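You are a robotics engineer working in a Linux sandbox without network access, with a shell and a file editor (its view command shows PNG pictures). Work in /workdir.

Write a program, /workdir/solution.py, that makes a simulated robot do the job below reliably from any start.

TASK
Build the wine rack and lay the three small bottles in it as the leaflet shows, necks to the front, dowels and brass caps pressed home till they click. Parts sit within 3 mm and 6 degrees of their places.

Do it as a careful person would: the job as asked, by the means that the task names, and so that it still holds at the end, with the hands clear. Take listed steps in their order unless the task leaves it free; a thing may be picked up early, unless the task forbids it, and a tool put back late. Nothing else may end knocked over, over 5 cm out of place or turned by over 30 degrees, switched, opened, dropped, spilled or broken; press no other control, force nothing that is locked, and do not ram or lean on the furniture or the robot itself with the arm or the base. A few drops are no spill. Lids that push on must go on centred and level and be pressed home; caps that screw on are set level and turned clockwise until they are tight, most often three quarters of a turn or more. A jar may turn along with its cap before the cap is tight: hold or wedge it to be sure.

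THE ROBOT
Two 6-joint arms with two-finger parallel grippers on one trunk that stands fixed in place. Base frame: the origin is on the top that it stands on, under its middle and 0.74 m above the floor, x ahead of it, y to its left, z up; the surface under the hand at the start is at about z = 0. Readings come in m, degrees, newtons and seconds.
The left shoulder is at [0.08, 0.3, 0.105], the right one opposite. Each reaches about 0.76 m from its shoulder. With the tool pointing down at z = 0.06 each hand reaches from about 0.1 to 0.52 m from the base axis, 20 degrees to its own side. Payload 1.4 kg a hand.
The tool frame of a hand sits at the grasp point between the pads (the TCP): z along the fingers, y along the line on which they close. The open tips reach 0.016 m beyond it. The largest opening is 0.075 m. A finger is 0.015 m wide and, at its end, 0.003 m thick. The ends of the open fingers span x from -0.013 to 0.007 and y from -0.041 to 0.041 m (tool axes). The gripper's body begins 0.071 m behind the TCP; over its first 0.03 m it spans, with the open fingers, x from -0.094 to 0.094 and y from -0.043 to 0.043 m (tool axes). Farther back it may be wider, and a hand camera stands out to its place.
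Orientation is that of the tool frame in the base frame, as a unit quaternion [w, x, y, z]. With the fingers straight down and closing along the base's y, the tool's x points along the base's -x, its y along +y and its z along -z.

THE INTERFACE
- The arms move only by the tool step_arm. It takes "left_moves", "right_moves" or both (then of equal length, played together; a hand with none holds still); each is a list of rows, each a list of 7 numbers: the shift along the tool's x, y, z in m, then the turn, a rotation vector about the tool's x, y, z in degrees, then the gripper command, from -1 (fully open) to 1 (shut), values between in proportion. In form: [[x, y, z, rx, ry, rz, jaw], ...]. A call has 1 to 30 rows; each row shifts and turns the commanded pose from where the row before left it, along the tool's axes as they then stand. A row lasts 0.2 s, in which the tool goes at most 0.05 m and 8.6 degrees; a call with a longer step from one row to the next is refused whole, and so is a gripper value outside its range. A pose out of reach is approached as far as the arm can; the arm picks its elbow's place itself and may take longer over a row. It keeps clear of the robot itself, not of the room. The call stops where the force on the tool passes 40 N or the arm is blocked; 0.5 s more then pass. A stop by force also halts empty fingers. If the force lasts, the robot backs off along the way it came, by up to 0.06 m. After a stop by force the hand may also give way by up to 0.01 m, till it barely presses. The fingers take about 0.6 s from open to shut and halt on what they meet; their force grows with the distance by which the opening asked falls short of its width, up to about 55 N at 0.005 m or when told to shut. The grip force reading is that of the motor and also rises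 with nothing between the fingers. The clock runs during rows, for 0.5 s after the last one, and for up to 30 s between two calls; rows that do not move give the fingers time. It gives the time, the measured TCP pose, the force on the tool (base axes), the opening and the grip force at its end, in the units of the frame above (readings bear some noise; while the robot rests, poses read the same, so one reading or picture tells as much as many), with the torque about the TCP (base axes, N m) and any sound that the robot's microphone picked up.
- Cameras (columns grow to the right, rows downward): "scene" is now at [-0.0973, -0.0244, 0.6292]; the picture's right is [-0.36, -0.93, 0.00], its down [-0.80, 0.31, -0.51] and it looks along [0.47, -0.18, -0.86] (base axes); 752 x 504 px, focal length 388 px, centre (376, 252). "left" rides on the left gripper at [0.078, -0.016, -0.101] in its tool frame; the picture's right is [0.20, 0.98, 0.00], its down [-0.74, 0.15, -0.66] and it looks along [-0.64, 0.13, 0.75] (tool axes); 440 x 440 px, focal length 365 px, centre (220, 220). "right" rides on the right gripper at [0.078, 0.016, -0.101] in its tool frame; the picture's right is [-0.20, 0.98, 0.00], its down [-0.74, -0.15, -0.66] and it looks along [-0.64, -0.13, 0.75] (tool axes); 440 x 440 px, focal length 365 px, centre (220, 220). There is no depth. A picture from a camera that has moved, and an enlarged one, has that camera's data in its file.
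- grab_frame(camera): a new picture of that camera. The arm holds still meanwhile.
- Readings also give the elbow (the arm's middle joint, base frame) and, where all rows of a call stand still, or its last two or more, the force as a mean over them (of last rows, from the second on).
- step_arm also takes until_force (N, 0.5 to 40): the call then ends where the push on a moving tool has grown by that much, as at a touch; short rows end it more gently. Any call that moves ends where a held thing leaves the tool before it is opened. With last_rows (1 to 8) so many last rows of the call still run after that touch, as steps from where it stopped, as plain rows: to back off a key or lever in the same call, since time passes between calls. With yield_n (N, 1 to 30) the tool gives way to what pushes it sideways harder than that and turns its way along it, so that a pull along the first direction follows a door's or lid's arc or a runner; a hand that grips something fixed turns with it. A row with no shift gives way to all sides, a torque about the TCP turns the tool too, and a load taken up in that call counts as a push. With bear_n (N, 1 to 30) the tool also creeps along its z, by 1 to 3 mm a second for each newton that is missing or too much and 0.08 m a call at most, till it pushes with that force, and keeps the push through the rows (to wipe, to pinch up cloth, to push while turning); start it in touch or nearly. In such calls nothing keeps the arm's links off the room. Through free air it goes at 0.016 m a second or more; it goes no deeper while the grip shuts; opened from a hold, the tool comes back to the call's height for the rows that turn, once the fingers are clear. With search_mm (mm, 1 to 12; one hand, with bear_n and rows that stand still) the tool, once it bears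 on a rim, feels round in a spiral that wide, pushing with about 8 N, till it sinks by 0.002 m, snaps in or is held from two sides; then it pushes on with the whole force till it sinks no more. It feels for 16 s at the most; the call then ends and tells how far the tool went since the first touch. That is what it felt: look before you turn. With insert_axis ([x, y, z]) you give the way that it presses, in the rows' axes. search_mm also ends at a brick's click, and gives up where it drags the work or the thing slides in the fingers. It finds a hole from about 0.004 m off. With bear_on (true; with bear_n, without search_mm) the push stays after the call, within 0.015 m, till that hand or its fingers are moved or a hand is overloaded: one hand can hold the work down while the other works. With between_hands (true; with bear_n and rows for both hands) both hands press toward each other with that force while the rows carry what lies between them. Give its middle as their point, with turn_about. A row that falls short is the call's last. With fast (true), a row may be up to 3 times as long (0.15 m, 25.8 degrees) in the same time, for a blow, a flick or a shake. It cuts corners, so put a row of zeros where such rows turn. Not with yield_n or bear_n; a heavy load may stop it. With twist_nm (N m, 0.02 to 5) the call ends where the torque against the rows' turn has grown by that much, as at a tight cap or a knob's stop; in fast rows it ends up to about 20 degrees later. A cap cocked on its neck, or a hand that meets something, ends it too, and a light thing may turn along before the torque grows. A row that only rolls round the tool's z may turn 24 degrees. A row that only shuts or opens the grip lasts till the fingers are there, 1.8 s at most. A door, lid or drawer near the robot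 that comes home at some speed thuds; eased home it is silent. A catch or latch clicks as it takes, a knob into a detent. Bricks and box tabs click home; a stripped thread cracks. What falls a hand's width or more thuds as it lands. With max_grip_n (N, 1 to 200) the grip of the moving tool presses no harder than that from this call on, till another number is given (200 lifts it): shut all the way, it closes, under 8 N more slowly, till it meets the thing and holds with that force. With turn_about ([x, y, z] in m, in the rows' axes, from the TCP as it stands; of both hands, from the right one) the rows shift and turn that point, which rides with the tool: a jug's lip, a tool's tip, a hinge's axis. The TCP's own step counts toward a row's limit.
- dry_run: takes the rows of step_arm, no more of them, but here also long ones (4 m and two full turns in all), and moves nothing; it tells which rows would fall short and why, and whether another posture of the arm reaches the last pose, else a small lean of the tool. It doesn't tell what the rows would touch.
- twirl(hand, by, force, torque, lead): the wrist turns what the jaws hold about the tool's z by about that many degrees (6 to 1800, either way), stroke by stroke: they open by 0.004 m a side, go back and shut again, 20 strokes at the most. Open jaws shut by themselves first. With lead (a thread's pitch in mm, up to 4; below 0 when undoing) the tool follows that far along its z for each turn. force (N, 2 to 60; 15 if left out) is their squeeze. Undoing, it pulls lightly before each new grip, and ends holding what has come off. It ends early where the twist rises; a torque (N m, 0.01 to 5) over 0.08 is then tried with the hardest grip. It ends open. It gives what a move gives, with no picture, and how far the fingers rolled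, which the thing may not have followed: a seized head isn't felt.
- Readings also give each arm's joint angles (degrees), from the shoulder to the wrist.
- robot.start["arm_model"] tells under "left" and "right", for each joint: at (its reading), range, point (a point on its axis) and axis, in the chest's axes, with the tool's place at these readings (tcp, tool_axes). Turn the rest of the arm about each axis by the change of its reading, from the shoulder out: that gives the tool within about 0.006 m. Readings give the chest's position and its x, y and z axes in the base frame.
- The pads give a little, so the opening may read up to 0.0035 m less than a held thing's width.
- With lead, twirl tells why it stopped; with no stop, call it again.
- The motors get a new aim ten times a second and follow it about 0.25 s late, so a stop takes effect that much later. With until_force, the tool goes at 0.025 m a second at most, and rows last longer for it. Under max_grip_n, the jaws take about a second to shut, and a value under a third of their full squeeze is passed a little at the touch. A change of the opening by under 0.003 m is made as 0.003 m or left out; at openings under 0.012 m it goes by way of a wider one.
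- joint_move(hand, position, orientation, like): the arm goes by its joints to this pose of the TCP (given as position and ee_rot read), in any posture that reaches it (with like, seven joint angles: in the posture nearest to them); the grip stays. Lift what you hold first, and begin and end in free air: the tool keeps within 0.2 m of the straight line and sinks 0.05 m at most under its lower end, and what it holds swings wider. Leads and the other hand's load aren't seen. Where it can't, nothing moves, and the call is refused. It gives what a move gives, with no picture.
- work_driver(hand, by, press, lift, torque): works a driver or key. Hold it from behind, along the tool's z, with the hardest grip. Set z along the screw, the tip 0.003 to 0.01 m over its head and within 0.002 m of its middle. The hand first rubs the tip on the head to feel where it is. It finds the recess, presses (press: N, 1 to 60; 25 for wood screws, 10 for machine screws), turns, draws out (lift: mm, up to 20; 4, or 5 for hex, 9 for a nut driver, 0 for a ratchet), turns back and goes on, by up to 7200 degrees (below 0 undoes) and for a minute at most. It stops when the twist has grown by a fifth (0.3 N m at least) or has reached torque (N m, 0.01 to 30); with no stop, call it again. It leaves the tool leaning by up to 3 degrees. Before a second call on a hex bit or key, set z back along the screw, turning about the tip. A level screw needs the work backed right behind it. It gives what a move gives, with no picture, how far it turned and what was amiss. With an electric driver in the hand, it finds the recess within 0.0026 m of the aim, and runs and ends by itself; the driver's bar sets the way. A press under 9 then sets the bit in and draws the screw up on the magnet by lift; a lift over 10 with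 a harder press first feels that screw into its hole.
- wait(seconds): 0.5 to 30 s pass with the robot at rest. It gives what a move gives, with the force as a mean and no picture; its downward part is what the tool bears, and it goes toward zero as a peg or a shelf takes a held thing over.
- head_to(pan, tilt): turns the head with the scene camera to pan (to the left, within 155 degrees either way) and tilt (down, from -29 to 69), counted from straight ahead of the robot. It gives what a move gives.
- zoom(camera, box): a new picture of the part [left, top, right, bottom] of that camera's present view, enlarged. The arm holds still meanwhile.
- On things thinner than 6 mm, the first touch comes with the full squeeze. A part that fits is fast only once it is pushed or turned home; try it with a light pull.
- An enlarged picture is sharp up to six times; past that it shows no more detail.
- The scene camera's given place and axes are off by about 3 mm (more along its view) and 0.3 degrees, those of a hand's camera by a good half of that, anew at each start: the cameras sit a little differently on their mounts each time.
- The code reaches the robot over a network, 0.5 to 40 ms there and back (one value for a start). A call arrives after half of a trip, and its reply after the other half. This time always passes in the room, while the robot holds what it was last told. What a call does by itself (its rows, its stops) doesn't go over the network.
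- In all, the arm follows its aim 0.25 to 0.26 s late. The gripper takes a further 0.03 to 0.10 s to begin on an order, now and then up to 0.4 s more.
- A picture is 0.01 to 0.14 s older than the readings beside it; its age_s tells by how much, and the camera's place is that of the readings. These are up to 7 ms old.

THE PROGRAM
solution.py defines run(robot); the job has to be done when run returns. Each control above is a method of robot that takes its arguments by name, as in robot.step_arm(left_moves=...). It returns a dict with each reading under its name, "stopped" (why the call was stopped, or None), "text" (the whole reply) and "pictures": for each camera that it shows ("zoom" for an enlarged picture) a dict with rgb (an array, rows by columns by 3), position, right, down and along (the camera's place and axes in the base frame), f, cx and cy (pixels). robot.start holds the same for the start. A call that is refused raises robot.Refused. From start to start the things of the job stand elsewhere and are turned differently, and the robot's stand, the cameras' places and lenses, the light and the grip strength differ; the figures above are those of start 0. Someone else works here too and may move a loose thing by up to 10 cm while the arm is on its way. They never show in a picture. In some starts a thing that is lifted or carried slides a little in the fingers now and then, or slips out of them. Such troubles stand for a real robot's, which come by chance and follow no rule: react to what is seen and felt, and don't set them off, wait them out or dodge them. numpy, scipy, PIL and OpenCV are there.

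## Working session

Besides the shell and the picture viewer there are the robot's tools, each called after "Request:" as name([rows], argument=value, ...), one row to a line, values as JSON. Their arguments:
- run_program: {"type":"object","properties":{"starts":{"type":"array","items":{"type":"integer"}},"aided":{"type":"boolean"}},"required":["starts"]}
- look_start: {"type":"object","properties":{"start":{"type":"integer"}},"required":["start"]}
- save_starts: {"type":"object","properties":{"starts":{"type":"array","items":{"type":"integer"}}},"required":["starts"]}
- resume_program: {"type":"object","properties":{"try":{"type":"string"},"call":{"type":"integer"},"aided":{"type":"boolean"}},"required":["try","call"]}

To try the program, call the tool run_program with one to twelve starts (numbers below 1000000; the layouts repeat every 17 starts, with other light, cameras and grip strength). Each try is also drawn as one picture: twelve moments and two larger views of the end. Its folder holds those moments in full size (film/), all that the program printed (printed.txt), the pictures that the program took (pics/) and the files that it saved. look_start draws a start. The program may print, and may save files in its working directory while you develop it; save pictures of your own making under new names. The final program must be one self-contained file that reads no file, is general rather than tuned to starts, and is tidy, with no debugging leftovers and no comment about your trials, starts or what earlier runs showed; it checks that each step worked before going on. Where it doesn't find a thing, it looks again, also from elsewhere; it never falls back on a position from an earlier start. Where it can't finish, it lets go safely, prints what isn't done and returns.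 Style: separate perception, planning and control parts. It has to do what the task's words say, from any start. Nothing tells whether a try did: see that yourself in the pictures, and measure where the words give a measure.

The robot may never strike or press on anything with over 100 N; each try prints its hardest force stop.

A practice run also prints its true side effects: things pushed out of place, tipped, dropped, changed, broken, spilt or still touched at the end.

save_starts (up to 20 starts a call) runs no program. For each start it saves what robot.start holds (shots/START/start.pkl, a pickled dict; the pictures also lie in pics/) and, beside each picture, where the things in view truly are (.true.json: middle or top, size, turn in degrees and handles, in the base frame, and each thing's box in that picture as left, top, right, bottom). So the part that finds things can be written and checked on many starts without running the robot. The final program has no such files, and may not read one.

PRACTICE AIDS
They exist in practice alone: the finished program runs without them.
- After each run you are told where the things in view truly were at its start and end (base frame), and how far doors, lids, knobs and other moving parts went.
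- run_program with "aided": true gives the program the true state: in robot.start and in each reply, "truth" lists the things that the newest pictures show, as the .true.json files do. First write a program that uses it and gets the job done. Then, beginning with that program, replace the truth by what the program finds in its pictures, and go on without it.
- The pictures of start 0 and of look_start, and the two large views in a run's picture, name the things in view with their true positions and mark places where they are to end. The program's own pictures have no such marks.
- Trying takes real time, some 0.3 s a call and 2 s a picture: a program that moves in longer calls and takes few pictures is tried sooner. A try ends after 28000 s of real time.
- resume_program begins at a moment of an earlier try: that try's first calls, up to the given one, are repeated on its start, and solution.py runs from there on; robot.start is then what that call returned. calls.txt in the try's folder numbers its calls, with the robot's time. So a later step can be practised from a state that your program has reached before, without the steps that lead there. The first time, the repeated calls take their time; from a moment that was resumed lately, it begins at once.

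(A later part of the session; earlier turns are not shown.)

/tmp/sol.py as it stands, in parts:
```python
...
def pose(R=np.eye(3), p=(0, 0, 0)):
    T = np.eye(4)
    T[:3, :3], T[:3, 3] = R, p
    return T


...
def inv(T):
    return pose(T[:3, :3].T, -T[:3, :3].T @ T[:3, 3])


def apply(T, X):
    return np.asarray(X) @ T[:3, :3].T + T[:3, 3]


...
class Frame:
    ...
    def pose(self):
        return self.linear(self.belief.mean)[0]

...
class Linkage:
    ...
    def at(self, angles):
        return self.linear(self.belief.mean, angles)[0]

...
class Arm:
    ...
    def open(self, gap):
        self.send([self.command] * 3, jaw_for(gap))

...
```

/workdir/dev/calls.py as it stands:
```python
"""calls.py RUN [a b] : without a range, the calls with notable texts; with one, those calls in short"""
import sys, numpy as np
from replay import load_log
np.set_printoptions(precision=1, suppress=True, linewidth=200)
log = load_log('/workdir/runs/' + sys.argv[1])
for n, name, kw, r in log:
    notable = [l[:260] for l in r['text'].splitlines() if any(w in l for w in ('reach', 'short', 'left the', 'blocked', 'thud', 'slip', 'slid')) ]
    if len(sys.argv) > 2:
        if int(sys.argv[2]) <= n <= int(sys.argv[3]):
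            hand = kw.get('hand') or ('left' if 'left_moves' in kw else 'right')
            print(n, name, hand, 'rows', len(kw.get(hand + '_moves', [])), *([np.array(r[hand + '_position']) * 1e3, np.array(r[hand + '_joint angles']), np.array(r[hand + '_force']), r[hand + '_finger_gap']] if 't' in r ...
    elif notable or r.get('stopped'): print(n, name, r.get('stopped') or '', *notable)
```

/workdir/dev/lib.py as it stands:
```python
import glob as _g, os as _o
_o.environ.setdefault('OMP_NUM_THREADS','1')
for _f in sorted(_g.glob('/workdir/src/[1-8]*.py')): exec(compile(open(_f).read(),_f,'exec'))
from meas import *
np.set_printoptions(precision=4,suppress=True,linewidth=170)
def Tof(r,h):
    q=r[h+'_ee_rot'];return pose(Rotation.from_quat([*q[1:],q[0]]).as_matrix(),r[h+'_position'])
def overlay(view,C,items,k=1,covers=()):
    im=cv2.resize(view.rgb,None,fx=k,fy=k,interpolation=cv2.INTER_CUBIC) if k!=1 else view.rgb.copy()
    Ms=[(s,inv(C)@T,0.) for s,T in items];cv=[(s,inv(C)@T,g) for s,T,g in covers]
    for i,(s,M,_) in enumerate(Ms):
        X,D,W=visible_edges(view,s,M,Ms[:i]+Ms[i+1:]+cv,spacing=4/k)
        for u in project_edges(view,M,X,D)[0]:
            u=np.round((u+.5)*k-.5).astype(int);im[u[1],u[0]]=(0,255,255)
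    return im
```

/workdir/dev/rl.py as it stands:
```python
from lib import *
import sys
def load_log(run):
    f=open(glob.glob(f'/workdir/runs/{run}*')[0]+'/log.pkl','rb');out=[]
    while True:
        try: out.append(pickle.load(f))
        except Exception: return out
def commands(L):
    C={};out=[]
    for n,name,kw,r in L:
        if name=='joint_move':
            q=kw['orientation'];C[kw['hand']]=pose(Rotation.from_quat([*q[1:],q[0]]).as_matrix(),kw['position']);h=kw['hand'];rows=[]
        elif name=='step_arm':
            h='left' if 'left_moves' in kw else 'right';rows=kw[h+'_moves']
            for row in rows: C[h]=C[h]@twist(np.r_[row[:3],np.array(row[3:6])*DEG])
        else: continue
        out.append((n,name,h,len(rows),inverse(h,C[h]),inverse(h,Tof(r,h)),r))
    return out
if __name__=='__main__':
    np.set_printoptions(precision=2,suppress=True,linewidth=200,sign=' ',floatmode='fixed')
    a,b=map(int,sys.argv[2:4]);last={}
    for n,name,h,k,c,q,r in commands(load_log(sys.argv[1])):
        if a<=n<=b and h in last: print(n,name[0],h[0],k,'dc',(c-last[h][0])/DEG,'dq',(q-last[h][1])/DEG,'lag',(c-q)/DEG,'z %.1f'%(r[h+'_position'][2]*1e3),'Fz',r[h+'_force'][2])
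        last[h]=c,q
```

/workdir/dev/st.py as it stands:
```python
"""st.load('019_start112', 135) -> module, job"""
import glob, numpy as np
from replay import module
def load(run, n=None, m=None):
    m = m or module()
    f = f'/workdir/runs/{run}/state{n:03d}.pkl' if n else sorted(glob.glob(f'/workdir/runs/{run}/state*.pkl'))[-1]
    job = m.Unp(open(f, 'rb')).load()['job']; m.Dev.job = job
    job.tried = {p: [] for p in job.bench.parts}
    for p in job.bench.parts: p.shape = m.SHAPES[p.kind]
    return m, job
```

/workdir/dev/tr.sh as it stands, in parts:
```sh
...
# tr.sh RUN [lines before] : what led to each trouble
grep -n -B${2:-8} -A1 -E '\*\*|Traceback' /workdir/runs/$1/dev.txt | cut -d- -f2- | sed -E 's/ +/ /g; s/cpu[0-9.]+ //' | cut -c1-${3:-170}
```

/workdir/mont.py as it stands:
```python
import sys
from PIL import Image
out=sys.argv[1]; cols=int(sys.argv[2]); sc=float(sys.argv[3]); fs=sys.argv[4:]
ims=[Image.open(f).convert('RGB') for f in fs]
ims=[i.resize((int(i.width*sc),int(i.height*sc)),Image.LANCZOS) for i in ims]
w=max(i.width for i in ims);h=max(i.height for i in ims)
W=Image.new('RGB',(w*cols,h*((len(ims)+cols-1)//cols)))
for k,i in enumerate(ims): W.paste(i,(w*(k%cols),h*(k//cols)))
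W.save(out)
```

View /workdir/pics/a.png

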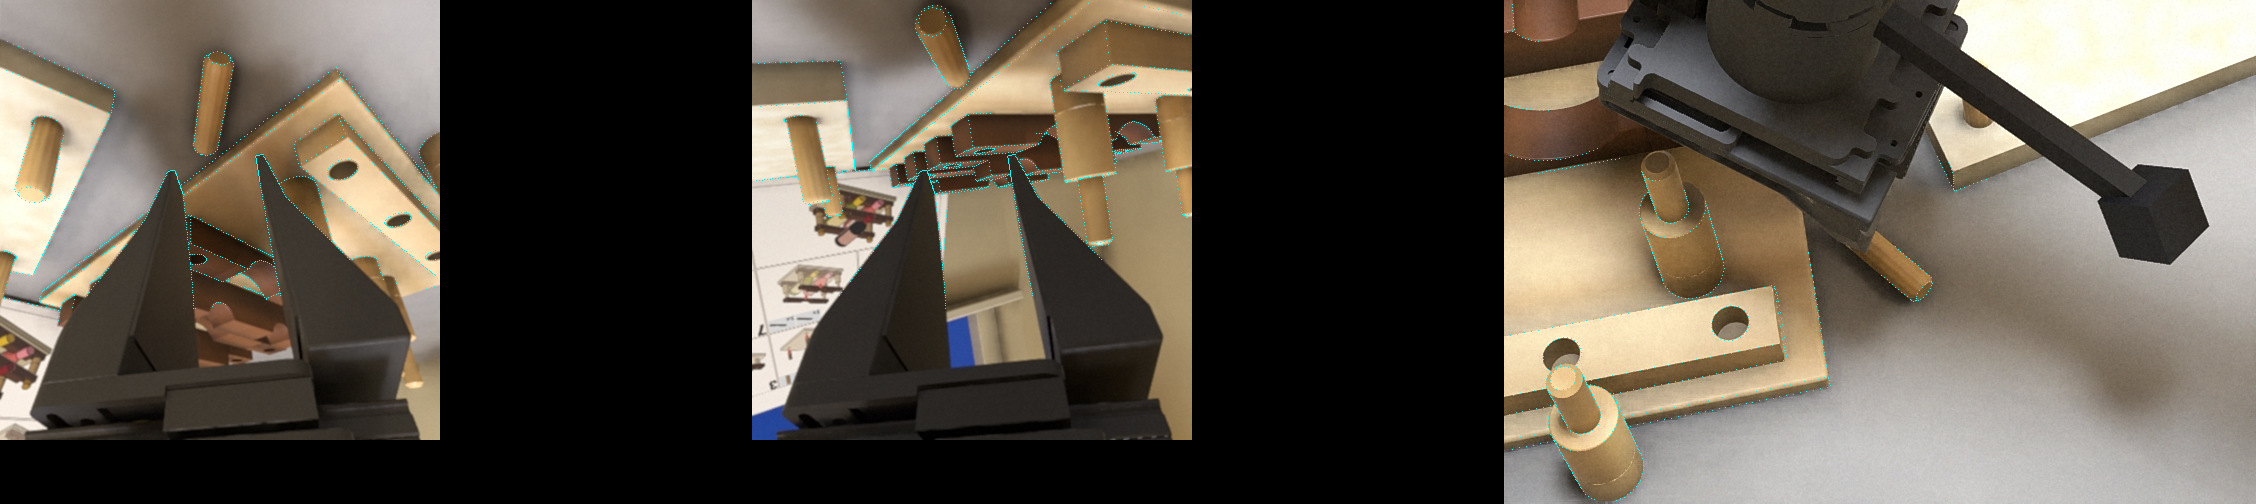

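```bash
cd /workdir/dev; ls ../runs/022_start134/state*; cat > q1.py <<'E'
from st import *
import rl
m,job=load('022_start134',203)
np.set_printoptions(precision=1,suppress=True,linewidth=200)
d=[p for p in job.bench.parts if p.kind=='dowel'][0]
print(d.pose[:3,3]*1e3,d.pose[:3,2],d.state)
L=job.bench.linkages['right']
for n,name,h,k,c,q,r in rl.commands(rl.load_log('022_start134')):
    if 194<=n<=201:
        T=L.at(q); C=L.at(c)
        tips=m.apply(T,[(0,s*r['right_finger_gap']/2,.016) for s in (1,-1)])
        print(n,'tool',T[:3,3]*1e3,'cmd',C[:3,3]*1e3,'tips in dowel',(m.apply(m.inv(d.pose),tips)*1e3).ravel(),'tipz',tips[:,2]*1e3, [ (np.array(t['centre'])*1e3) for t in r.get('truth',[]) if 'dowel' in t['name'] and abs(t['centre'][2]-.028)>.003])
for n,name,kw,r in rl.load_log('022_start134'):
    if 190<=n<=222 and r.get('truth'): print(n,name,[ (np.array(t['centre'])*1e3) for t in r.get('truth',[]) if 'dowel' in t['name'] and abs(t['centre'][2]-.028)>.003])
E
python q1.py
```

```text
../runs/022_start134/state001.pkl
../runs/022_start134/state038.pkl
../runs/022_start134/state065.pkl
../runs/022_start134/state090.pkl
../runs/022_start134/state183.pkl
../runs/022_start134/state203.pkl
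../runs/022_start134/state241.pkl
../runs/022_start134/state284.pkl
../runs/022_start134/state328.pkl
../runs/022_start134/state357.pkl
../runs/022_start134/state371.pkl
../runs/022_start134/state400.pkl
../runs/022_start134/state425.pkl
../runs/022_start134/state455.pkl
../runs/022_start134/state483.pkl
[260.6 -14.3   5.9] [-0.8 -0.6  0. ] loose
194 tool [230.1 -34.3  63. ] cmd [230.  -34.3  64.8] tips in dowel [ 46.8  17.   24.3  46.8 -13.4  24.1] tipz [52.8 52.8] []
196 tool [227.5 -40.9  15.7] cmd [228.6 -37.6  10.6] tips in dowel [ -1.   12.7  30.3  -0.6 -17.4  30.3] tipz [5.  5.4] []
197 tool [227.5 -40.9  15.7] cmd [228.6 -37.6  10.6] tips in dowel [ -1.   12.7  30.3  -0.6 -17.4  30.3] tipz [5.  5.4] []
198 tool [227.  -40.4  15.4] cmd [226.6 -30.6   9.6] tips in dowel [ -1.3  13.5  30.5  -1.  -16.6  30.4] tipz [4.7 5. ] []
199 tool [229.8 -35.1  14.8] cmd [232.4 -29.    9.9] tips in dowel [ -1.4  16.5  24.9  -1.5 -13.9  24.8] tipz [4.6 4.5] []
200 tool [231.7 -30.   15.6] cmd [232.4 -29.    9.9] tips in dowel [ -0.2  19.7  20.2  -0.6 -11.   20.1] tipz [5.8 5.3] []
201 tool [232.1 -30.2  15.6] cmd [232.6 -28.8  16.9] tips in dowel [ -0.1  19.3  19.9  -0.6 -11.4  19.9] tipz [5.8 5.3] []
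190 step_arm []
191 grab_frame []
192 zoom []
193 joint_move []
194 step_arm []
195 grab_frame []
196 step_arm []
197 step_arm []
198 step_arm []
199 step_arm []
200 step_arm []
201 joint_move []
202 step_arm []
203 step_arm []
204 joint_move []
205 step_arm []
206 step_arm []
207 step_arm []
208 grab_frame []
209 zoom []
210 zoom []
211 zoom []
212 zoom []
213 zoom []
214 zoom []
215 zoom []
216 zoom []
217 zoom []
218 zoom []
219 zoom []
220 zoom []
221 step_arm []
222 joint_move []
```

```bash
cd /workdir; grep -v -E "inhand|look (scene|left|right) f[0-9]+ n[0-9]+ cpu[0-9.]+ $" runs/022_start131/dev.txt | sed -E 's/ +/ /g; s/cpu[0-9.]+ //' | awk '$1>=100' | cut -c1-150 | head -64
```

```text
103 147s aim: off 0.3 F [-0.7 -0.4 4.6] gap 10.6 dowel3 at [-96.9 58.7 21.7] ax [0.6 0. ] err [ 0.4 -1.5 0.7]
104 149s land: F [-2.9 -1.4 11.8] gap 10.6 dowel3 at [-96.1 59.7 15.7] ax [-0.3 -0.7] err [ 0.8 -1.9 0.7]
107 152s aim: off 0.5 F [ 0. 1.1 -4.5] gap 10.6 dowel3 at [-98. 57.9 25.6] ax [0.5 0.4] err [ 0.8 -1.4 0.7]
108 155s land: F [-2. 0.9 8.1] gap 10.6 dowel3 at [-100.3 55.8 16.5] ax [-0.2 0.1] err [ 1.1 -1.6 0.6]
111 157s look right f710 n5 bottle_board 0.59|plinth 0.86|dowel3 0.87
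112 157s look scene f1856 n4 leaflet 1.00|plinth 0.94|chardonnay 0.95|dowel2 0.89
113 158s aim: off 0.5 F [3.6 2.1 2. ] gap 10.6 dowel3 at [-98. 59.6 23.4] ax [1. 0.3] err [ 0.8 -1.8 0.5]
114 160s land: F [-1.8 0.5 7.2] gap 10.6 dowel3 at [-100.7 57.8 15.7] ax [0.8 0.2] err [ 0.2 -1.4 -0.2]
121 167s aim: off 1.4 F [ 5.3 -0.9 2.2] gap 10.6 dowel3 at [-98.4 55.9 25.7] ax [1. 0.6] err [ 0.8 -1.8 0.8]
122 169s land: F [-6.8 -1.7 12.2] gap 10.6 dowel3 at [-95.6 58.2 14.9] ax [-0.7 -0.7] err [ 1.1 -1.4 0. ]
123 170s push: 3 F [-2.4 -0.6 7.8] gap 10.6 dowel3 at [-95.5 58.2 14.9] ax [-0.7 -0.7] err [ 1.1 -1.3 0. ]
124 172s push: 7 F [0.5 0.9 7. ] gap 10.6 dowel3 at [-94. 59.4 9.6] ax [-1.5 -1.3] err [-0.4 -1.6 -0.3]
125 174s push: 5 F [-1.1 1.6 11.6] gap 10.6 dowel3 at [-94.2 59.3 7.6] ax [-0.7 -0.6] err [ 0.4 -1.7 -0.3]
126 175s !! heard: snap
126 175s push: 11 F [-2.3 0.3 11.2] gap 10.6 dowel3 at [-93. 60.2 2.3] ax [-0.6 -0.5] err [-1.2 -2. -1.6]
126 175s seat: F [-2.3 0.3 11.2] gap 10.6 dowel3 at [-93. 60.2 2.3] ax [-0.6 -0.5] err [-1.2 -2. -1.6]
130 179s fit: dowel3 at [-95.2 59.8 4.2] ax [-0.4 -1. ] err [ 1.1 -2.4 0.3] plinth err [ 2. -2.2 0.1]
130 179s == advance 3 cpu 30 
130 179s inspect dowel0[ 93 147 6]
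140 200s look right f364 n4 parts_board 0.79|dowel0 0.05
140 200s ~~ refit dowel0 loose 0.05 [0. 0. 0.] [0. 0. 0.]
140 200s refute dowel0[ 92 147 6]
140 200s ** the dowel is not where it was
140 200s free_hands
142 203s == advance 3 cpu 32 dowel1 [ 206.5 -208.5 21.8]
142 203s survey
159 220s survey: lost [] dowel1 [ 206.6 -208.5 21.8]
159 220s inspect dowel0[ 319 -388 23]
162 223s look right f364 n8 dowel0 0.44 d[ 0.5 -7.8 2.7]
163 223s look scene f1856 n8 dowel0 0.41 d[-1.5 0.8 2.6]
163 223s inspect: dowel0[ 318 -395 28] 
163 223s clear merlot[ 306 -423 43] 
163 223s grip merlot[ 306 -423 43] hold(right lean -78 x 7 z 72 slack 9 cost 0.0 head 1)
166 230s look right f364 n7 dowel0 0.09
169 234s close: F [1.8 1.6 5.2] gap 51.5 tool [ 329.3 -422.8 50.3]
171 236s look right f364 n7 merlot 0.80 d[ 0.2 -0. -0.5]|dowel0 0.02
171 236s put_down right 
174 240s look right f364 n7 merlot 0.67 d[ 0.2 -0.7 -0.2]
181 249s == advance 3 cpu 39 dowel1 [ 206.7 -208.6 21.8]
181 249s survey
198 258s look scene f1000 n21 dowel0 0.02
199 264s survey: lost [] dowel1 [ 206.6 -208.6 21.8]
199 264s clear merlot[ 269 -144 41]
199 264s grip merlot[ 269 -144 41] hold(left lean -66 x 7 z 72 slack 9 cost 1.4 head -44)
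206 276s close: F [-3.5 8.1 0.2] gap 51.0 tool [ 286.3 -161.4 52.1]
208 278s look left f364 n8 merlot 0.77 d[0.5 0.8 0.4]
208 278s put_down left 
211 283s look left f364 n5 parts_board 0.81|merlot 0.76 d[ 0.5 -0.8 -0.2]|top_neck 0.89
218 291s look left f364 n5 parts_board 0.80|merlot 0.82 d[1.3 3.4 0.4]|top_neck 0.87
218 291s == advance 3 cpu 43 dowel1 [ 206.4 -208.8 21.8]
218 291s inspect dowel0[ 371 -319 23]
224 298s look scene f1856 n7 dowel0 0.84 d[-4. 1.4 10.8]
224 298s inspect: dowel0[ 367 -323 34] 
224 298s clear chardonnay[ 304 -344 43] 
224 298s grip chardonnay[ 304 -344 43] hold(right lean -78 x 7 z 72 slack 9 cost 0.0 head 1)
229 308s close: F [-0.8 2.2 4.5] gap 51.5 tool [ 328. -343.1 50.7]
231 309s look right f364 n7 chardonnay 0.78 d[-0. 0.6 -0.4]
231 309s put_down right 
234 316s look right f364 n7 chardonnay 0.78 d[-0.2 -0.4 0.4]
241 324s look right f364 n8 chardonnay 0.76 d[0.6 0.8 0.4]
241 324s == advance 3 cpu 48 chardonnay [ 2.3 -3.9 0.1] dowel1 [ 206.4 -208.9 21.7]
241 324s clear chardonnay[ 301 -145 42]
241 324s grip chardonnay[ 301 -145 42] hold(right lean 90 x -6 z 72 slack 9 cost 1.1 head -45)
247 336s close: F [-0.5 0.9 4.3] gap 51.3 tool [ 284.3 -128.1 48.7]
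```

```bash
cd /workdir; cat src/55_bench.py src/50_search.py
```

```text
# ======================================================================================
# Perception: what is known of the bench
# ======================================================================================

SEEN, GONE = 0.38, 0.22
SEARCH_ORDER = [(BOARDS, 0.4), (["plinth"], 0.5), (["leaflet"], 0.45), (BOTTLES, 0.45), (RAILS, 0.6),
                (["cap"], 0.55), (["post"], 0.55), (["dowel"], 0.48)]


class Bench:
    """The kit's parts, the arms and the cameras, kept up to date from pictures."""

    def __init__(self):
        self.belief = Belief()
        self.linkages = {hand: Linkage(self.belief, hand) for hand in SIDE}
        self.cameras = {hand: Frame(self.belief, self.linkages[hand], np.eye(4), spread([1.2, 1.2, 2], 0.15)) for hand in SIDE}
        self.cameras["scene"] = Frame(self.belief, None, np.eye(4), spread([3, 3, 5], 0.3))
        self.parts = [Part(self.belief, kind, SHAPES[kind]) for kind in KIT]
        self.plinth, self.steps = self.parts[KIT.index("plinth")], leaflet()
        self.plinth.local = turn(EZ, -135 * DEG)
        self.refuted, self.stale = [], True

    def known(self, *kinds):
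        return [part for part in self.parts if part.state != "lost" and (not kinds or part.kind in kinds)]

    def lost(self, *kinds):
        return [part for part in self.parts if part.state == "lost" and (not kinds or part.kind in kinds)]

    def free_places(self):
        """The empty places of the first step that has any."""
        return next((free for step in self.steps if (free := [place for place in step if not place.part])), [])

    def fill(self, place, part):
        """Notes a part as being in its place, whereby those of the steps before are built in."""
        place.part, part.state = part, "fitted"
        for step in takewhile(lambda step: place not in step, self.steps):
            for earlier in step:
                earlier.part.state = "built in"

    def leave(self, place, T):
        """Notes that a hand has left a part in its place at about T, as far as holes and pegs allow."""
        home, up = self.plinth.pose @ place.local, place.error(inv(self.plinth.pose) @ T)[1]
        if place.kind not in BOTTLES:
            T = pose(T[:3, :3], (*home[:2, 3], T[2, 3]))
        place.part.attach(self.plinth, above(T, -up * (place.part.clicked or up < 0)), spread(1, 1.5))

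    def vacate(self, part):
        part.state, part.clicked = "loose", False
        for place in chain(*self.steps):
            if place.part is part:
                place.part = None

    def lose(self, part):
        self.vacate(part)
        part.attach(None, part.pose, np.zeros((6, 6)))
        part.state = "lost"

    def refute(self, part):
        """Notes that a close look did not find a part where it was thought to be."""
        self.stale = True
        if part.state == "loose" and part.kind not in ["plinth", *FIXTURES]:
            self.refuted.append((part.kind, part.middle))
            self.lose(part)

    def touch(self, part, point, support, height):
        """Takes in that a point of one part rests on another at this height in its frame."""
        (A, JA), (B, JB) = part.linear(self.belief.mean), support.linear(self.belief.mean)
        spot = apply(A, point)
        self.belief.observe(np.r_[EZ, np.cross(spot, EZ)] @ (JA - JB), height - apply(inv(B), spot)[2], 0.5 * MM)

    def ground(self, xy, without=None):
        """The height of what lies under these places."""
        height = np.zeros(len(xy))
        for part in self.known(*TOPS):
            x, y, _ = apply(inv(part.pose), np.c_[xy[:, :2], height]).T / MM
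            for x0, x1, half, top in TOPS[part.kind] if part is not without else ():
                height[(x > x0) & (x < x1) & (abs(y) < half) & (height < top * MM)] = top * MM
        return height

    def set_down(self, part, T, eye=None, shifts=3.0, yaw=3.0):
        """Lets a part come to rest near T: it sinks or rises on the ray from the eye, or else straight."""
        way = EZ if eye is None else (eye - T[:3, 3]) / (eye[2] - T[2, 3])
        for _ in range(2):
            skin = apply(T, part.shape.skin)
            ground = np.zeros(len(skin)) if part.kind in TOPS else self.ground(skin)
            T = shift(*way * np.percentile(ground - skin[:, 2], 99)) @ T
        upright = T[2, 2] > 0.995
        sure = np.ptp(ground) == 0 and upright or part.kind == "cap" and upright
        lying = isinstance(part.shape, Turned) and T[2, 2] < 0.85
        flat = lying and np.ptp(ground) == 0 and abs(T[2, 2]) < 0.05
        tilt, rise = (0.05, 0.15) if sure else (1.5, 0.7) if flat or part.kind in BOTTLES else (8, 3) if lying else (2.5, 2.5)
        part.attach(None, T, spread([shifts, shifts, rise], [tilt, tilt, 2.5 * yaw if lying else yaw]), shift(*apply(T, part.shape.middle)))

    def covers(self, camera, without=()):
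        """What may hide things from a camera, as shapes, poses and margins."""
        pieces = [(part.shape, part.pose, 0.0) for part in self.known() if part not in without]
        for hand, linkage in self.linkages.items():
            if hand == camera:
                pieces += [(PALM, linkage.pose, 3 * MM)]
                pieces += [(finger.shape, finger.pose, 1.2 * MM) for finger in linkage.fingers if finger not in without]
            else:
                pieces += [(shape, T, 8 * MM) for shape, T in linkage.body(linkage.angles)]
        return pieces

    def match(self, view, camera, parts, slide=(), without=()):
        return align(self.belief, view, self.cameras[camera], parts, self.covers(camera, [*parts, *without]), slide)

    def accept(self, match):
        self.belief.mean, self.belief.cov = match.mean, match.cov

    def around(self, view, camera, part):
        return view.crop(view.pixels(apply(inv(self.cameras[camera].pose) @ part.pose, part.shape.skin)), 45)

    def shown(self, view, camera, part):
        """The share of a part's outline that the picture would show."""
        back = inv(self.cameras[camera].pose)
        covers = [(shape, back @ T, grow) for shape, T, grow in self.covers(camera, [part])]
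        M = back @ part.pose
        P = apply(M, part.shape.outline(inv(M)[:3, 3], part.shape.reach / 8)[0])
        return np.mean(view.inside(view.pixels(P)) & (P[:, 2] > 0.02) & uncovered(P, covers))

    def look(self, view, camera, slide=None):
        """Takes in a picture; tells for each part that it shows well enough how well its edges were met.

        The parts in slide (by default all that are not held) may lie far off, all by the same amount.
        """
        slide = [part for part in self.parts if part.state != "held"] if slide is None else slide
        back, parts = inv(self.cameras[camera].pose), []
        for part in self.known():
            P = apply(back @ part.pose, part.shape.skin)
            if (view.inside(view.pixels(P)) & (P[:, 2] > 0.02)).sum() > 3:
                parts.append(part)
                part.doubt(spread([0.12, 0.12, 0.03], 0.03))
        if camera in SIDE:
            parts += self.linkages[camera].fingers
            self.belief.loosen(self.linkages[camera].rest, spread(0.12, 0.04))
        support, astray = {}, []
        for last in (False, False, True):
            if parts:
                match = self.match(view, camera, parts, slide, astray)
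                support.update({part: match.support[part] for part in parts if match.seen[part] > 10})
                self.stale |= any(match.support[part] < GONE and match.seen[part] > 25 and part.state == "loose" for part in parts)
                poor = [part for part in parts if support.get(part, 1) < SEEN and part.kind != "finger"]
                if not poor or last:
                    self.accept(match)
                    break
                astray += poor
                parts = [part for part in parts if part not in astray]
        return support

    def refit(self, view, camera, part):
        """Takes it that a part has moved or slid, by as little as will do, if the picture shows so; gives its support."""
        def skin(match):
            return apply(inv(self.cameras[camera].linear(match.mean)[0]) @ part.linear(match.mean)[0], part.shape.skin)

        if part.parent is None:
            axes, doubts = shift(*part.middle), [spread([s, s, 0.05], [0.02, 0.02, s]) for s in (2, 8)]
        elif part.parent is self.plinth:
            axes, doubts = shift(*part.middle), [spread(1.5, 3)]
        else:
            axes, doubts = part.parent.pose, [spread([s, 0.1, s], [0.2, 2 * s, 0.2]) for s in (1.3, 5, 12)]
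        mean, cov, near = self.belief.mean.copy(), self.belief.cov.copy(), norm(apply(inv(axes) @ part.pose, part.shape.skin)) < 50 * MM
        stayed = self.match(view, camera, [part], [part])
        for doubt in doubts:
            part.doubt(doubt, axes)
            moved = self.match(view, camera, [part], [part])
            if moved.support[part] > max(0.6, stayed.support[part] - 0.05):
                break
        way = norm(np.cross(skin(moved) - skin(stayed), unit(skin(stayed))))[near].max(initial=0)
        if moved.support[part] > max(0.5, stayed.support[part] + (0.12 if way < 1.3 * MM else -0.05)):
            self.accept(moved)
            return moved.support[part]
        self.belief.mean, self.belief.cov = mean, cov
        return stayed.support[part]

    def overlaps(self, part):
        skin = apply(part.pose, 0.7 * part.shape.skin + 0.3 * part.shape.middle)
        others = [other for other in self.known() if other is not part and (other.kind in BOARDS) == (part.kind in BOARDS)]
        return any(np.mean(other.shape.distance(apply(inv(other.pose), skin)) < -1.5 * MM) > 0.08 for other in others)

    def put(self, view, camera, part, T, board=None):
        """Supposes a lost part at T, free or in a board's seat; tells whether it could be seen there."""
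        if board:
            part.attach(board, T, spread([1, 1, 3], 2) if board is self.plinth else spread([1, 1, 0.4], 1))
        else:
            self.set_down(part, T, self.cameras[camera].pose[:3, 3])
        return self.shown(view, camera, part) > 0.25 and not self.overlaps(part)

    def test(self, search, view, camera, part, T, board=None):
        """How well a lost part fits the picture near T, and the match."""
        for _ in range(2):
            if not self.put(view, camera, part, T, board):
                return 0.0, None
            close = self.around(view, camera, part)
            match = self.match(close, camera, [part])
            T = part.linear(match.mean)[0]
            if board or match.support[part] < 0.35:
                break
        if part.shape.reach > 50 * MM or board:
            return match.support[part], match
        seen = self.cameras[camera].pose @ inv(self.cameras[camera].linear(match.mean)[0]) @ T
        return search.merit(close, part.shape, seen, self.covers(camera, [part])), match

    def trials(self, search, view, camera, kind):
        """Poses that are worth testing for a lost part, each with the board whose seat it is."""
        part, (board_kind, seats) = self.lost(kind)[0], SLOTS.get(kind, ("", []))
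        seats = [(board.pose @ T, board) for board in self.known(board_kind) for T in seats]
        seats += [(above(plinth.pose @ place.local, height), plinth) for plinth in self.known("plinth")
                  for place in self.free_places() if place.kind == kind for height in (0, 8 * MM)]
        found = [seat for seat in seats if search.tint(kind, seat[0]) > 0.5]
        for group in stances(kind):
            free = ((T, None) for T in islice(search.propose(kind, group), 30) if self.put(view, camera, part, T))
            found += islice(free, len(self.lost(kind)) + 3)
        return found

    def search(self, view, camera, leniency=1.0):
        """Looks for the lost parts all over a picture, the large ones first."""
        def merit(kind, T, board):
            part = self.lost(kind)[0]
            fit, match = self.test(search, view, camera, part, T, board)
            return fit - 0.15 * sum(other == kind and norm(spot - part.middle) < 12 * MM for other, spot in self.refuted), match

        search, explained = Search(view, self.cameras[camera].pose, self.ground, leniency), []
        for kinds, least in SEARCH_ORDER:
            if not self.lost(*kinds):
                continue
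            search.back = inv(self.cameras[camera].pose)
            for part in self.known():
                if part not in explained:
                    explained.append(part)
                    search.explain(part.shape, part.pose, self.covers(camera, [part]))
                    if part.kind in ["leaflet", *BOTTLES]:
                        search.block(part.shape, part.pose)
            trials = [(kind, *trial) for kind in kinds if self.lost(kind) for trial in self.trials(search, view, camera, kind)]
            merits = [merit(kind, T, board)[0] + 0.1 * bool(board) + 0.05 * T[2, 2] for kind, T, board in trials]
            for index in np.argsort(merits)[::-1]:
                kind = trials[index][0]
                if merits[index] > 0.7 * least and self.lost(kind):
                    fit, match = merit(*trials[index])
                    if fit > least:
                        self.accept(match)
                        self.lost(kind)[0].state = "loose"

    def review(self, view, camera):
        """Drops the parts that a picture does not show where they were, and searches it for all that are lost."""
        for _ in range(2):
            support, facing = self.look(view, camera), self.plinth.pose[:, 0]
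            adrift = self.plinth.state == "lost" or support.get(self.plinth, 1) < SEEN
            for part in self.known():
                least = {"loose": SEEN, "fitted": GONE}.get(part.state, 0)
                if support.get(part, 1) < least and not (adrift and part.parent is self.plinth):
                    self.lose(part)
            for leniency in (1.0, 1.6):
                if self.lost():
                    self.search(view, camera, leniency)
            if facing @ self.plinth.pose[:, 0] < 0:
                self.plinth.reframe(self.plinth.pose @ turn(EZ, np.pi))
            if not adrift or all(part.parent is not self.plinth for part in self.parts):
                break
        self.stale = False


# ======================================================================================
# Perception: searching a picture for the kit's parts
# ======================================================================================

def stances(kind):
    """The ways in which a part may rest, as groups of poses over a spot of the ground."""
    shape = SHAPES[kind]
    step = 6 * MM / shape.reach
    if kind in FIXTURES:
        return [[turn(EZ, yaw) @ turn(EY, 30 * DEG * (kind == "leaflet")) for yaw in np.arange(-20 * DEG, 20 * DEG, step)]]
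    if not isinstance(shape, Turned):
        return [[turn(EZ, yaw) for yaw in np.arange(0, np.pi, step)]]
    lying = [shift(z=shape.radius * np.cos(rise)) @ turn(EZ, yaw) @ turn(EY, np.pi / 2 - rise)
             for rise in ([0, 16 * DEG] if kind == "post" else [0])
             for yaw in np.arange(0, np.pi if kind == "dowel" else 2 * np.pi, min(step, 30 * DEG))]
    return [[np.eye(4)], lying]


class Search:
    """Scores poses of parts by the colours and the edges of one picture that known things leave unexplained."""
    BURNT = np.log(14 + 238)

    def __init__(self, view, camera, ground, leniency):
        self.view = view.scaled(min(view.f, 720 * camera[2, 3] / abs(camera[2, 2])))
        self.back, self.ground, self.leniency, self.known = inv(camera), ground, leniency, np.zeros((0, 4))
        self.edges = np.array([cv2.dilate(m, np.ones((3, 3), np.uint8)) for m in self.view.edge_maps(0.8)])
        self.edges[:, [0, -1]] = self.edges[:, :, [0, -1]] = 0.3
        self.open = np.pad(np.ones(self.view.size[::-1] - 2, np.float32), 1, constant_values=0.3)
        self.tone = cv2.blur(self.view.tone, (3, 3))
        uv = self.view.pixels(apply(self.back, self.spots(12 * MM)))
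        tones = sample(self.tone, uv[self.view.inside(uv)])
        colours, warmth = np.c_[tones.mean(1), -np.diff(tones)], tones[:, 0] - tones[:, 2]
        self.table = np.median(colours[(warmth <= np.median(warmth)) & (colours[:, 0] > np.median(colours[:, 0]) - 0.6)], 0)

    def spots(self, step):
        xy = np.stack(np.meshgrid(*(np.arange(a, b, step) for a, b in WORK_AREA.T)), -1).reshape(-1, 2)
        return np.c_[xy, self.ground(xy)]

    def block(self, shape, T):
        """Marks what a large thing covers as telling nothing by its colour."""
        P = apply(self.back @ T, list(product(*zip(shape.low, shape.high))) if shape is not BOTTLE else shape.skin)
        if P[:, 2].min() > 0.02:
            cv2.fillConvexPoly(self.open, cv2.convexHull(np.round(self.view.pixels(P)).astype(np.int32)), 0.3)

    def likeness(self, kind, tone):
        """How well colours suit a kind of part; a channel that is burnt out may have been brighter."""
        light, red, yellow = np.float32(self.table + LOOKS[kind][0])
        r, g, b = np.moveaxis(tone, -1, 0)
        b = np.where(b > self.BURNT, np.maximum(b, light - (red + 2 * yellow) / 3), b)
        g = np.where(g > self.BURNT, np.maximum(g, b + yellow), g)
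        r = np.where(r > self.BURNT, np.maximum(r, g + red), r)
        offs = (r + g + b) / 3 - light, r - g - red, g - b - yellow
        return np.exp(-0.5 * sum(np.square(np.square(off / (width * self.leniency))) for off, width in zip(offs, LOOKS[kind][1])))

    def tint(self, kind, T):
        """How well the picture's colours suit a part at T."""
        uv = self.view.pixels(apply(self.back @ T, np.array(LOOKS[kind][2]) * MM))
        return self.likeness(kind, sample(self.tone, uv)).mean()

    def explain(self, shape, T, covers):
        """Takes the edges of a known thing out."""
        M = self.back @ T
        X, D, _ = visible_edges(self.view, shape, M, [(s, self.back @ S, grow) for s, S, grow in covers], 1.5)
        uv, normal = project_edges(self.view, M, X, D)
        self.known = np.r_[self.known, np.c_[uv, normal]]
        step = max(shape.reach / 75 * self.view.f / M[2, 3], 1.5)
        for centre, (nx, ny), k in zip(uv, normal, direction_bins(normal)):
            ends = np.round(centre + step / 2 * np.array([(ny, -nx), (-ny, nx)])).astype(int).tolist()
            for near in (k - 1, k, (k + 1) % 8):
                cv2.line(self.edges[near], *ends, 0.25, 3)

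    def merit(self, view, shape, T, covers):
        """How well a sharp view of the same picture shows a thing at T; edges of known things count for little."""
        M = self.back @ T
        X, D, W = visible_edges(view, shape, M, [(s, self.back @ S, grow) for s, S, grow in covers], 3)
        if not len(X):
            return 0.0
        offset, clear = match_edges(view, *project_edges(view, M, X, D), 3)
        uv, normal = project_edges(self.view, M, X, D)
        near = self.known[((self.known[:, :2] > uv.min(0) - 3) & (self.known[:, :2] < uv.max(0) + 3)).all(1)]
        apart = uv[:, None] - near[:, :2]
        old = ((norm(apart) < 2.5) & (abs((apart * near[:, 2:]).sum(-1)) < 1.2) & (abs(normal @ near[:, 2:].T) > 0.93)).any(1)
        return np.average(clear * np.exp(-0.5 * (offset / 1.4) ** 2), weights=W * (1 - 0.85 * old)) - 0.15 * np.average(old, weights=W)

    def lookup(self, maps, layers, P, offsets):
        """The maps' values at the points P (camera frame) for each of their offsets."""
        (width, height), P = self.view.size, P.astype(np.float32)
        scale = np.float32(self.view.f) / (P[:, 2] + offsets[:, 2:])
        u, v = (np.clip((P[:, k] + offsets[:, k:k + 1]) * scale + np.float32(self.view.c[k] + 0.5), 0, size - 1).astype(np.int32)
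                for k, size in enumerate((width, height)))
        return maps.take((layers * height + v) * width + u)

    def propose(self, kind, group):
        """Yields the likeliest poses of a part, the best first."""
        shape, marks = SHAPES[kind], np.array(LOOKS[kind][2]) * MM
        likeness = np.minimum(self.likeness(kind, self.tone), self.open)
        if shape.reach < 50 * MM:
            likeness *= cv2.dilate(self.edges.max(0), np.ones((15, 15), np.uint8)) > 0.45
        spots, found = self.spots((3.5 if shape.reach > 50 * MM else 2.5) * MM), []
        cells = np.floor(spots[:, :2] / 0.16) @ (1, 100)
        for cell in np.unique(cells):
            here = spots[cells == cell]
            offsets = ((here - here.mean(0)) @ self.back[:3, :3].T).astype(np.float32)
            for stance in group:
                M = self.back @ shift(*here.mean(0)) @ stance
                tint = self.lookup(likeness, 0, apply(M, marks), offsets).mean(1)
                keep = np.flatnonzero(tint > 0.5)
                if M[2, 3] < 0.05 or not len(keep):
                    continue
                X, D, W = shape.outline(inv(M)[:3, 3], shape.reach / 7)
                bins = direction_bins(project_edges(self.view, M, X, D)[1]).astype(np.int32)
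                score = self.lookup(self.edges, bins, apply(M, X), offsets[keep]) @ (W / W.sum()) * tint[keep] ** 0.3
                for _ in range(3):
                    best = score.argmax()
                    found.append((score[best], shift(*here[keep[best]]) @ stance))
                    score[norm(here[keep] - here[keep[best]]) < 15 * MM] = 0
        chosen, ends = [], [shape.middle, (shape.high + shape.middle) / 2 * (EZ if isinstance(shape, Turned) else EX)]
        for score, T in sorted(found, key=lambda entry: -entry[0]):
            if score > 0.3 and all(norm(apply(T, ends) - others).max() > 12 * MM for others in chosen):
                chosen.append(apply(T, ends))
                yield T
```

```bash
cd /workdir; python dev/calls.py 022_start131 130 141 | cut -c1-200; grep -n "WORK_AREA =" src/*; python mont.py pics/a.png 3 0.8 runs/022_start131/v140.jpg runs/022_start131/v158.jpg runs/022_start131/v0{17,18,19}.jpg 2>/dev/null; ls runs/022_start131/v0[12]* runs/022_start131/film; python - <<'E'
import cv2
im=cv2.imread('/workdir/runs/022_start131/v158.jpg');print(im.shape)
E
```

```text
130 grab_frame right rows 0 
131 joint_move right rows 0 [ 339.1 -246.3   83.1] [ 10.1 -25.    0.  141.1  21.6  87.3  -5.3] [ 1.   1.  -5.8] 0.0306 
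132 step_arm right rows 10 [ 323.5 -454.5  243. ] [-30.4 -10.2   0.   90.5  64.9  90.    0.1] [-4.   3.6 -7.8] 0.0306 
133 joint_move left rows 0 [277.2 405.5 223.2] [-25.9 -20.4   0.  100.6  69.7  90.1   0.1] [ 0.5 -0.1  1.6] 0.075 
134 step_arm left rows 19 [ 78.8 133.  102.3] [ 84.1 -30.7   0.  131.5  61.6  92.    5.1] [ 2.  -2.9  4.3] 0.075 
135 grab_frame right rows 0 
136 joint_move left rows 0 [ 78.8 133.  102.2] [ 84.2 -30.7   0.  131.6  61.5  92.    5.1] [ 2.1 -2.8  3.6] 0.075 
137 step_arm left rows 18 [279.4 402.7 223.1] [-25.  -19.7   0.  100.   70.3  90.   -1. ] [-2.5 -3.8 -7.2] 0.075 
138 joint_move right rows 0 [ 323.5 -454.9  244.4] [-30.5 -10.1   0.   90.1  65.2  90.    0.1] [-4.2  3.8 -5.1] 0.0306 
139 step_arm right rows 29 [ 91.1 145.6  44.1] [ 80.6  25.1   0.   94.9  34.9  65.8 -41.1] [0.9 0.  2.9] 0.0306 
140 grab_frame right rows 0 
141 step_arm right rows 2 [ 92.3 146.3  44.8] [ 80.5  25.1   0.   94.9  34.8  65.9 -41.1] [ 0.6 -0.5 -0.1] 0.0306 
src/20_models.py:107:WORK_AREA = np.array([(0.05, -0.66), (0.56, 0.40)])
runs/022_start131/v019.jpg
runs/022_start131/v023.jpg
runs/022_start131/v026.jpg
runs/022_start131/v029.jpg

runs/022_start131/film:
00_0s.png
01_37s.png
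02_75s.png
03_103s.png
04_149s.png
05_188s.png
06_253s.png
07_302s.png
08_417s.png
09_464s.png
10_602s.png
11_635s.png
(976, 1946, 3)
```

View /workdir/runs/022_start131/film.png

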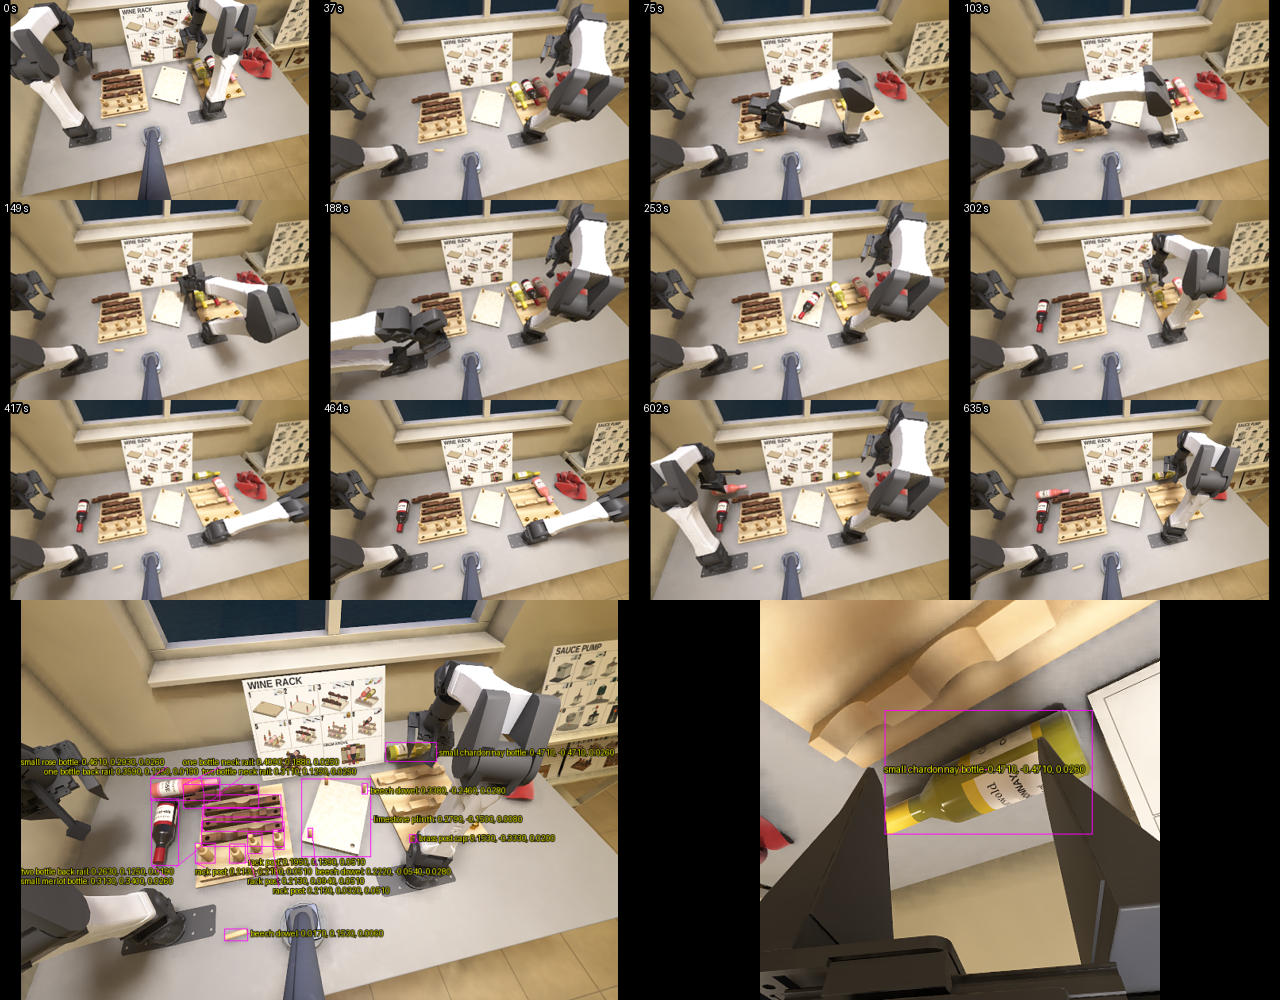

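```bash
cd /workdir; cat dev/x_dry.py; python - <<'E'
import pickle,collections,re
D=pickle.load(open('runs/020_start107/dry.pkl','rb'))
print(len(D))
c=collections.Counter(re.sub(r'[-0-9.]+','#',t)[:420] for h,q,t in D)
for k,v in c.most_common(6): print(v,k)
print([t for h,q,t in D if 'body' in t][0])
E
sed -n '/^def forward/,$p' src/10_geometry.py | head -60; grep -n -A22 "def body" src/40_belief.py; sed -n 100,112p src/20_models.py; grep -n -E "JOINT_LOW|PARKED =|ASIDE =" src/[12]* src/60* | head
```

```text
import pickle
def run(robot):
    job = Job(robot); job.survey(); rng = np.random.default_rng(0); out = []
    def ask(arm, T):
        q = inverse(arm.hand, T)
        if joint_room(q) < 1 * DEG or q[2] < 22 * DEG: return 0
        step = untwist(inv(forward(arm.hand, arm.command)[0]) @ T)
        try: text = robot.dry_run(**{arm.hand + '_moves': [[*step[:3], *step[3:] / DEG, 0.0]]})['text']
        except robot.Refused as e: text = 'REFUSED ' + str(e)
        out.append((arm.hand, q, text)); return 1
    arm = job.arms['right']
    job.skills.travel(arm, arm.reach(shift(0.2, 0.12, 0.16) @ tool_turn(75 * DEG, 40 * DEG)))
    n = 0
    while n < 220:
        n += ask(arm, shift(rng.uniform(0.09, 0.2), rng.uniform(0.16, 0.31), rng.uniform(0.01, 0.08)) @ tool_turn(rng.uniform(50, 130) * DEG, rng.uniform(25, 60) * DEG))
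    arm = job.arms['left']
    job.skills.travel(arm, arm.reach(shift(0.2, 0.15, 0.14) @ tool_turn(-60 * DEG, 0)))
    n = 0
    while n < 330:
        r, a = rng.uniform(0.07, 0.18), rng.uniform(-85, -15) * DEG
        n += ask(arm, shift(0.06 + r * np.cos(a), 0.3 + r * np.sin(a), rng.uniform(0.01, 0.08)) @ tool_turn(a + rng.uniform(-100, 100) * DEG, rng.uniform(-35, 30) * DEG))
    pickle.dump(out, open('dry.pkl', 'wb'))
    print(len(out))
550
246 every row is in reach
111 left hand would fall short: row # (row #: the arm would meet the robot's body; short by # m and # degrees; no clear posture reaches the last pose from here)
74 left hand would fall short: row # (row #: the arm would meet the robot's body; short by # m and # degrees; no clear posture reaches the last pose from here; it does with the tool turned by [#, #, #] degrees about the base axes)
43 right hand would fall short: row # (row #: the arm would meet the robot's body; short by # m and # degrees; no clear posture reaches the last pose from here)
32 right hand would fall short: row # (row #: the arm would meet the other arm; short by # m and # degrees; no clear posture reaches the last pose from here)
23 right hand would fall short: row # (row #: the arm would meet the other arm; short by # m and # degrees; no clear posture reaches the last pose from here; it does with the tool turned by [#, #, #] degrees about the base axes)
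right hand would fall short: row 1 (row 1: the arm would meet the robot's body; short by 0.018 m and 3.0 degrees; no clear posture reaches the last pose from here; it does with the tool turned by [-4.0, 12.0, 9.0] degrees about the base axes)
153:    def body(self, angles):
154-        """The arm as shapes with their poses."""
155-        T, points = self.at(angles), forward(self.hand, angles)[1]
156-        pieces = [(finger.shape, T @ finger.local) for finger in self.fingers] + [(PALM, T), (HAND_CAMERA, T)]
157-        joints = [points[0] * (1, 1, 0), *points[1:4], points[5]]
158-        for a, b in zip(joints, joints[1:]):
159-            axis = unit(b - a)
160-            along = pose(rot(unit(np.cross(EZ, axis)), np.arccos(axis[2])), a)
161-            pieces.append((Shape(cylinders=[(0.036, -0.035, norm(b - a) + 0.035)]), along))
162-        return pieces
163-
164-
165-class Match:
166-    """The outcome of laying parts on a picture: a new mean and covariance, and how well each part's edges were met."""
167-
168-    def __init__(self, mean, cov, support, seen):
169-        self.mean, self.cov, self.support, self.seen = mean, cov, support, seen
170-
171-
172-STRETCH = 0.7 * MM * 24 * MM
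173-
174-
175-def align(belief, view, camera, parts, covers, slide=()):
    "merlot": ((-0.85, 1.05, -0.13), (0.7, 0.35, 0.25), CAPSULE),
    "cap": ((-0.7, 0.25, 1.0), (0.9, 0.22, 0.45), [(0, 0, z) for z in (2, 7, 12)]),
    "post": (*WOOD, [(0, 0, z) for z in (8, 25, 45, 75)]),
    "dowel": (*WOOD, [(0, 0, z) for z in (8, 24, 40)]),
}
BOTTLE_WEIGHT = 3.0
DRAG, DRAG_RADIUS = 8.0, 0.125
WORK_AREA = np.array([(0.05, -0.66), (0.56, 0.40)])

SIDE = {"left": 1.0, "right": -1.0}
JOINT_LOW = np.array([-148, -88, 2, -88, 2, -118]) * DEG
JOINT_HIGH = np.array([173, 118, 175, 88, 178, 118]) * DEG
FINGER_SECTIONS = [(15.7, -5.85, 6.05, 0.1, 2.8), (-11.4, -29.4, 6.3, 0.8, 7.45), (-40, -51.4, 6.4, 2.7, 19.2),
src/20_models.py:110:JOINT_LOW = np.array([-148, -88, 2, -88, 2, -118]) * DEG
src/20_models.py:120:PARKED = {"left": np.array([-25, -20, 100, 70, 90, 0]) * DEG, "right": np.array([-30, -10, 90, 65, 90, 0]) * DEG}
src/20_models.py:121:ASIDE = list(np.array([[-95, 0, 80, 60, 90, 0], [-95, 50, 30, 70, 90, 0]]) * DEG)
src/20_models.py:158:    return -np.inf if q is None else min((q - JOINT_LOW).min(), (JOINT_HIGH - q).min())
```

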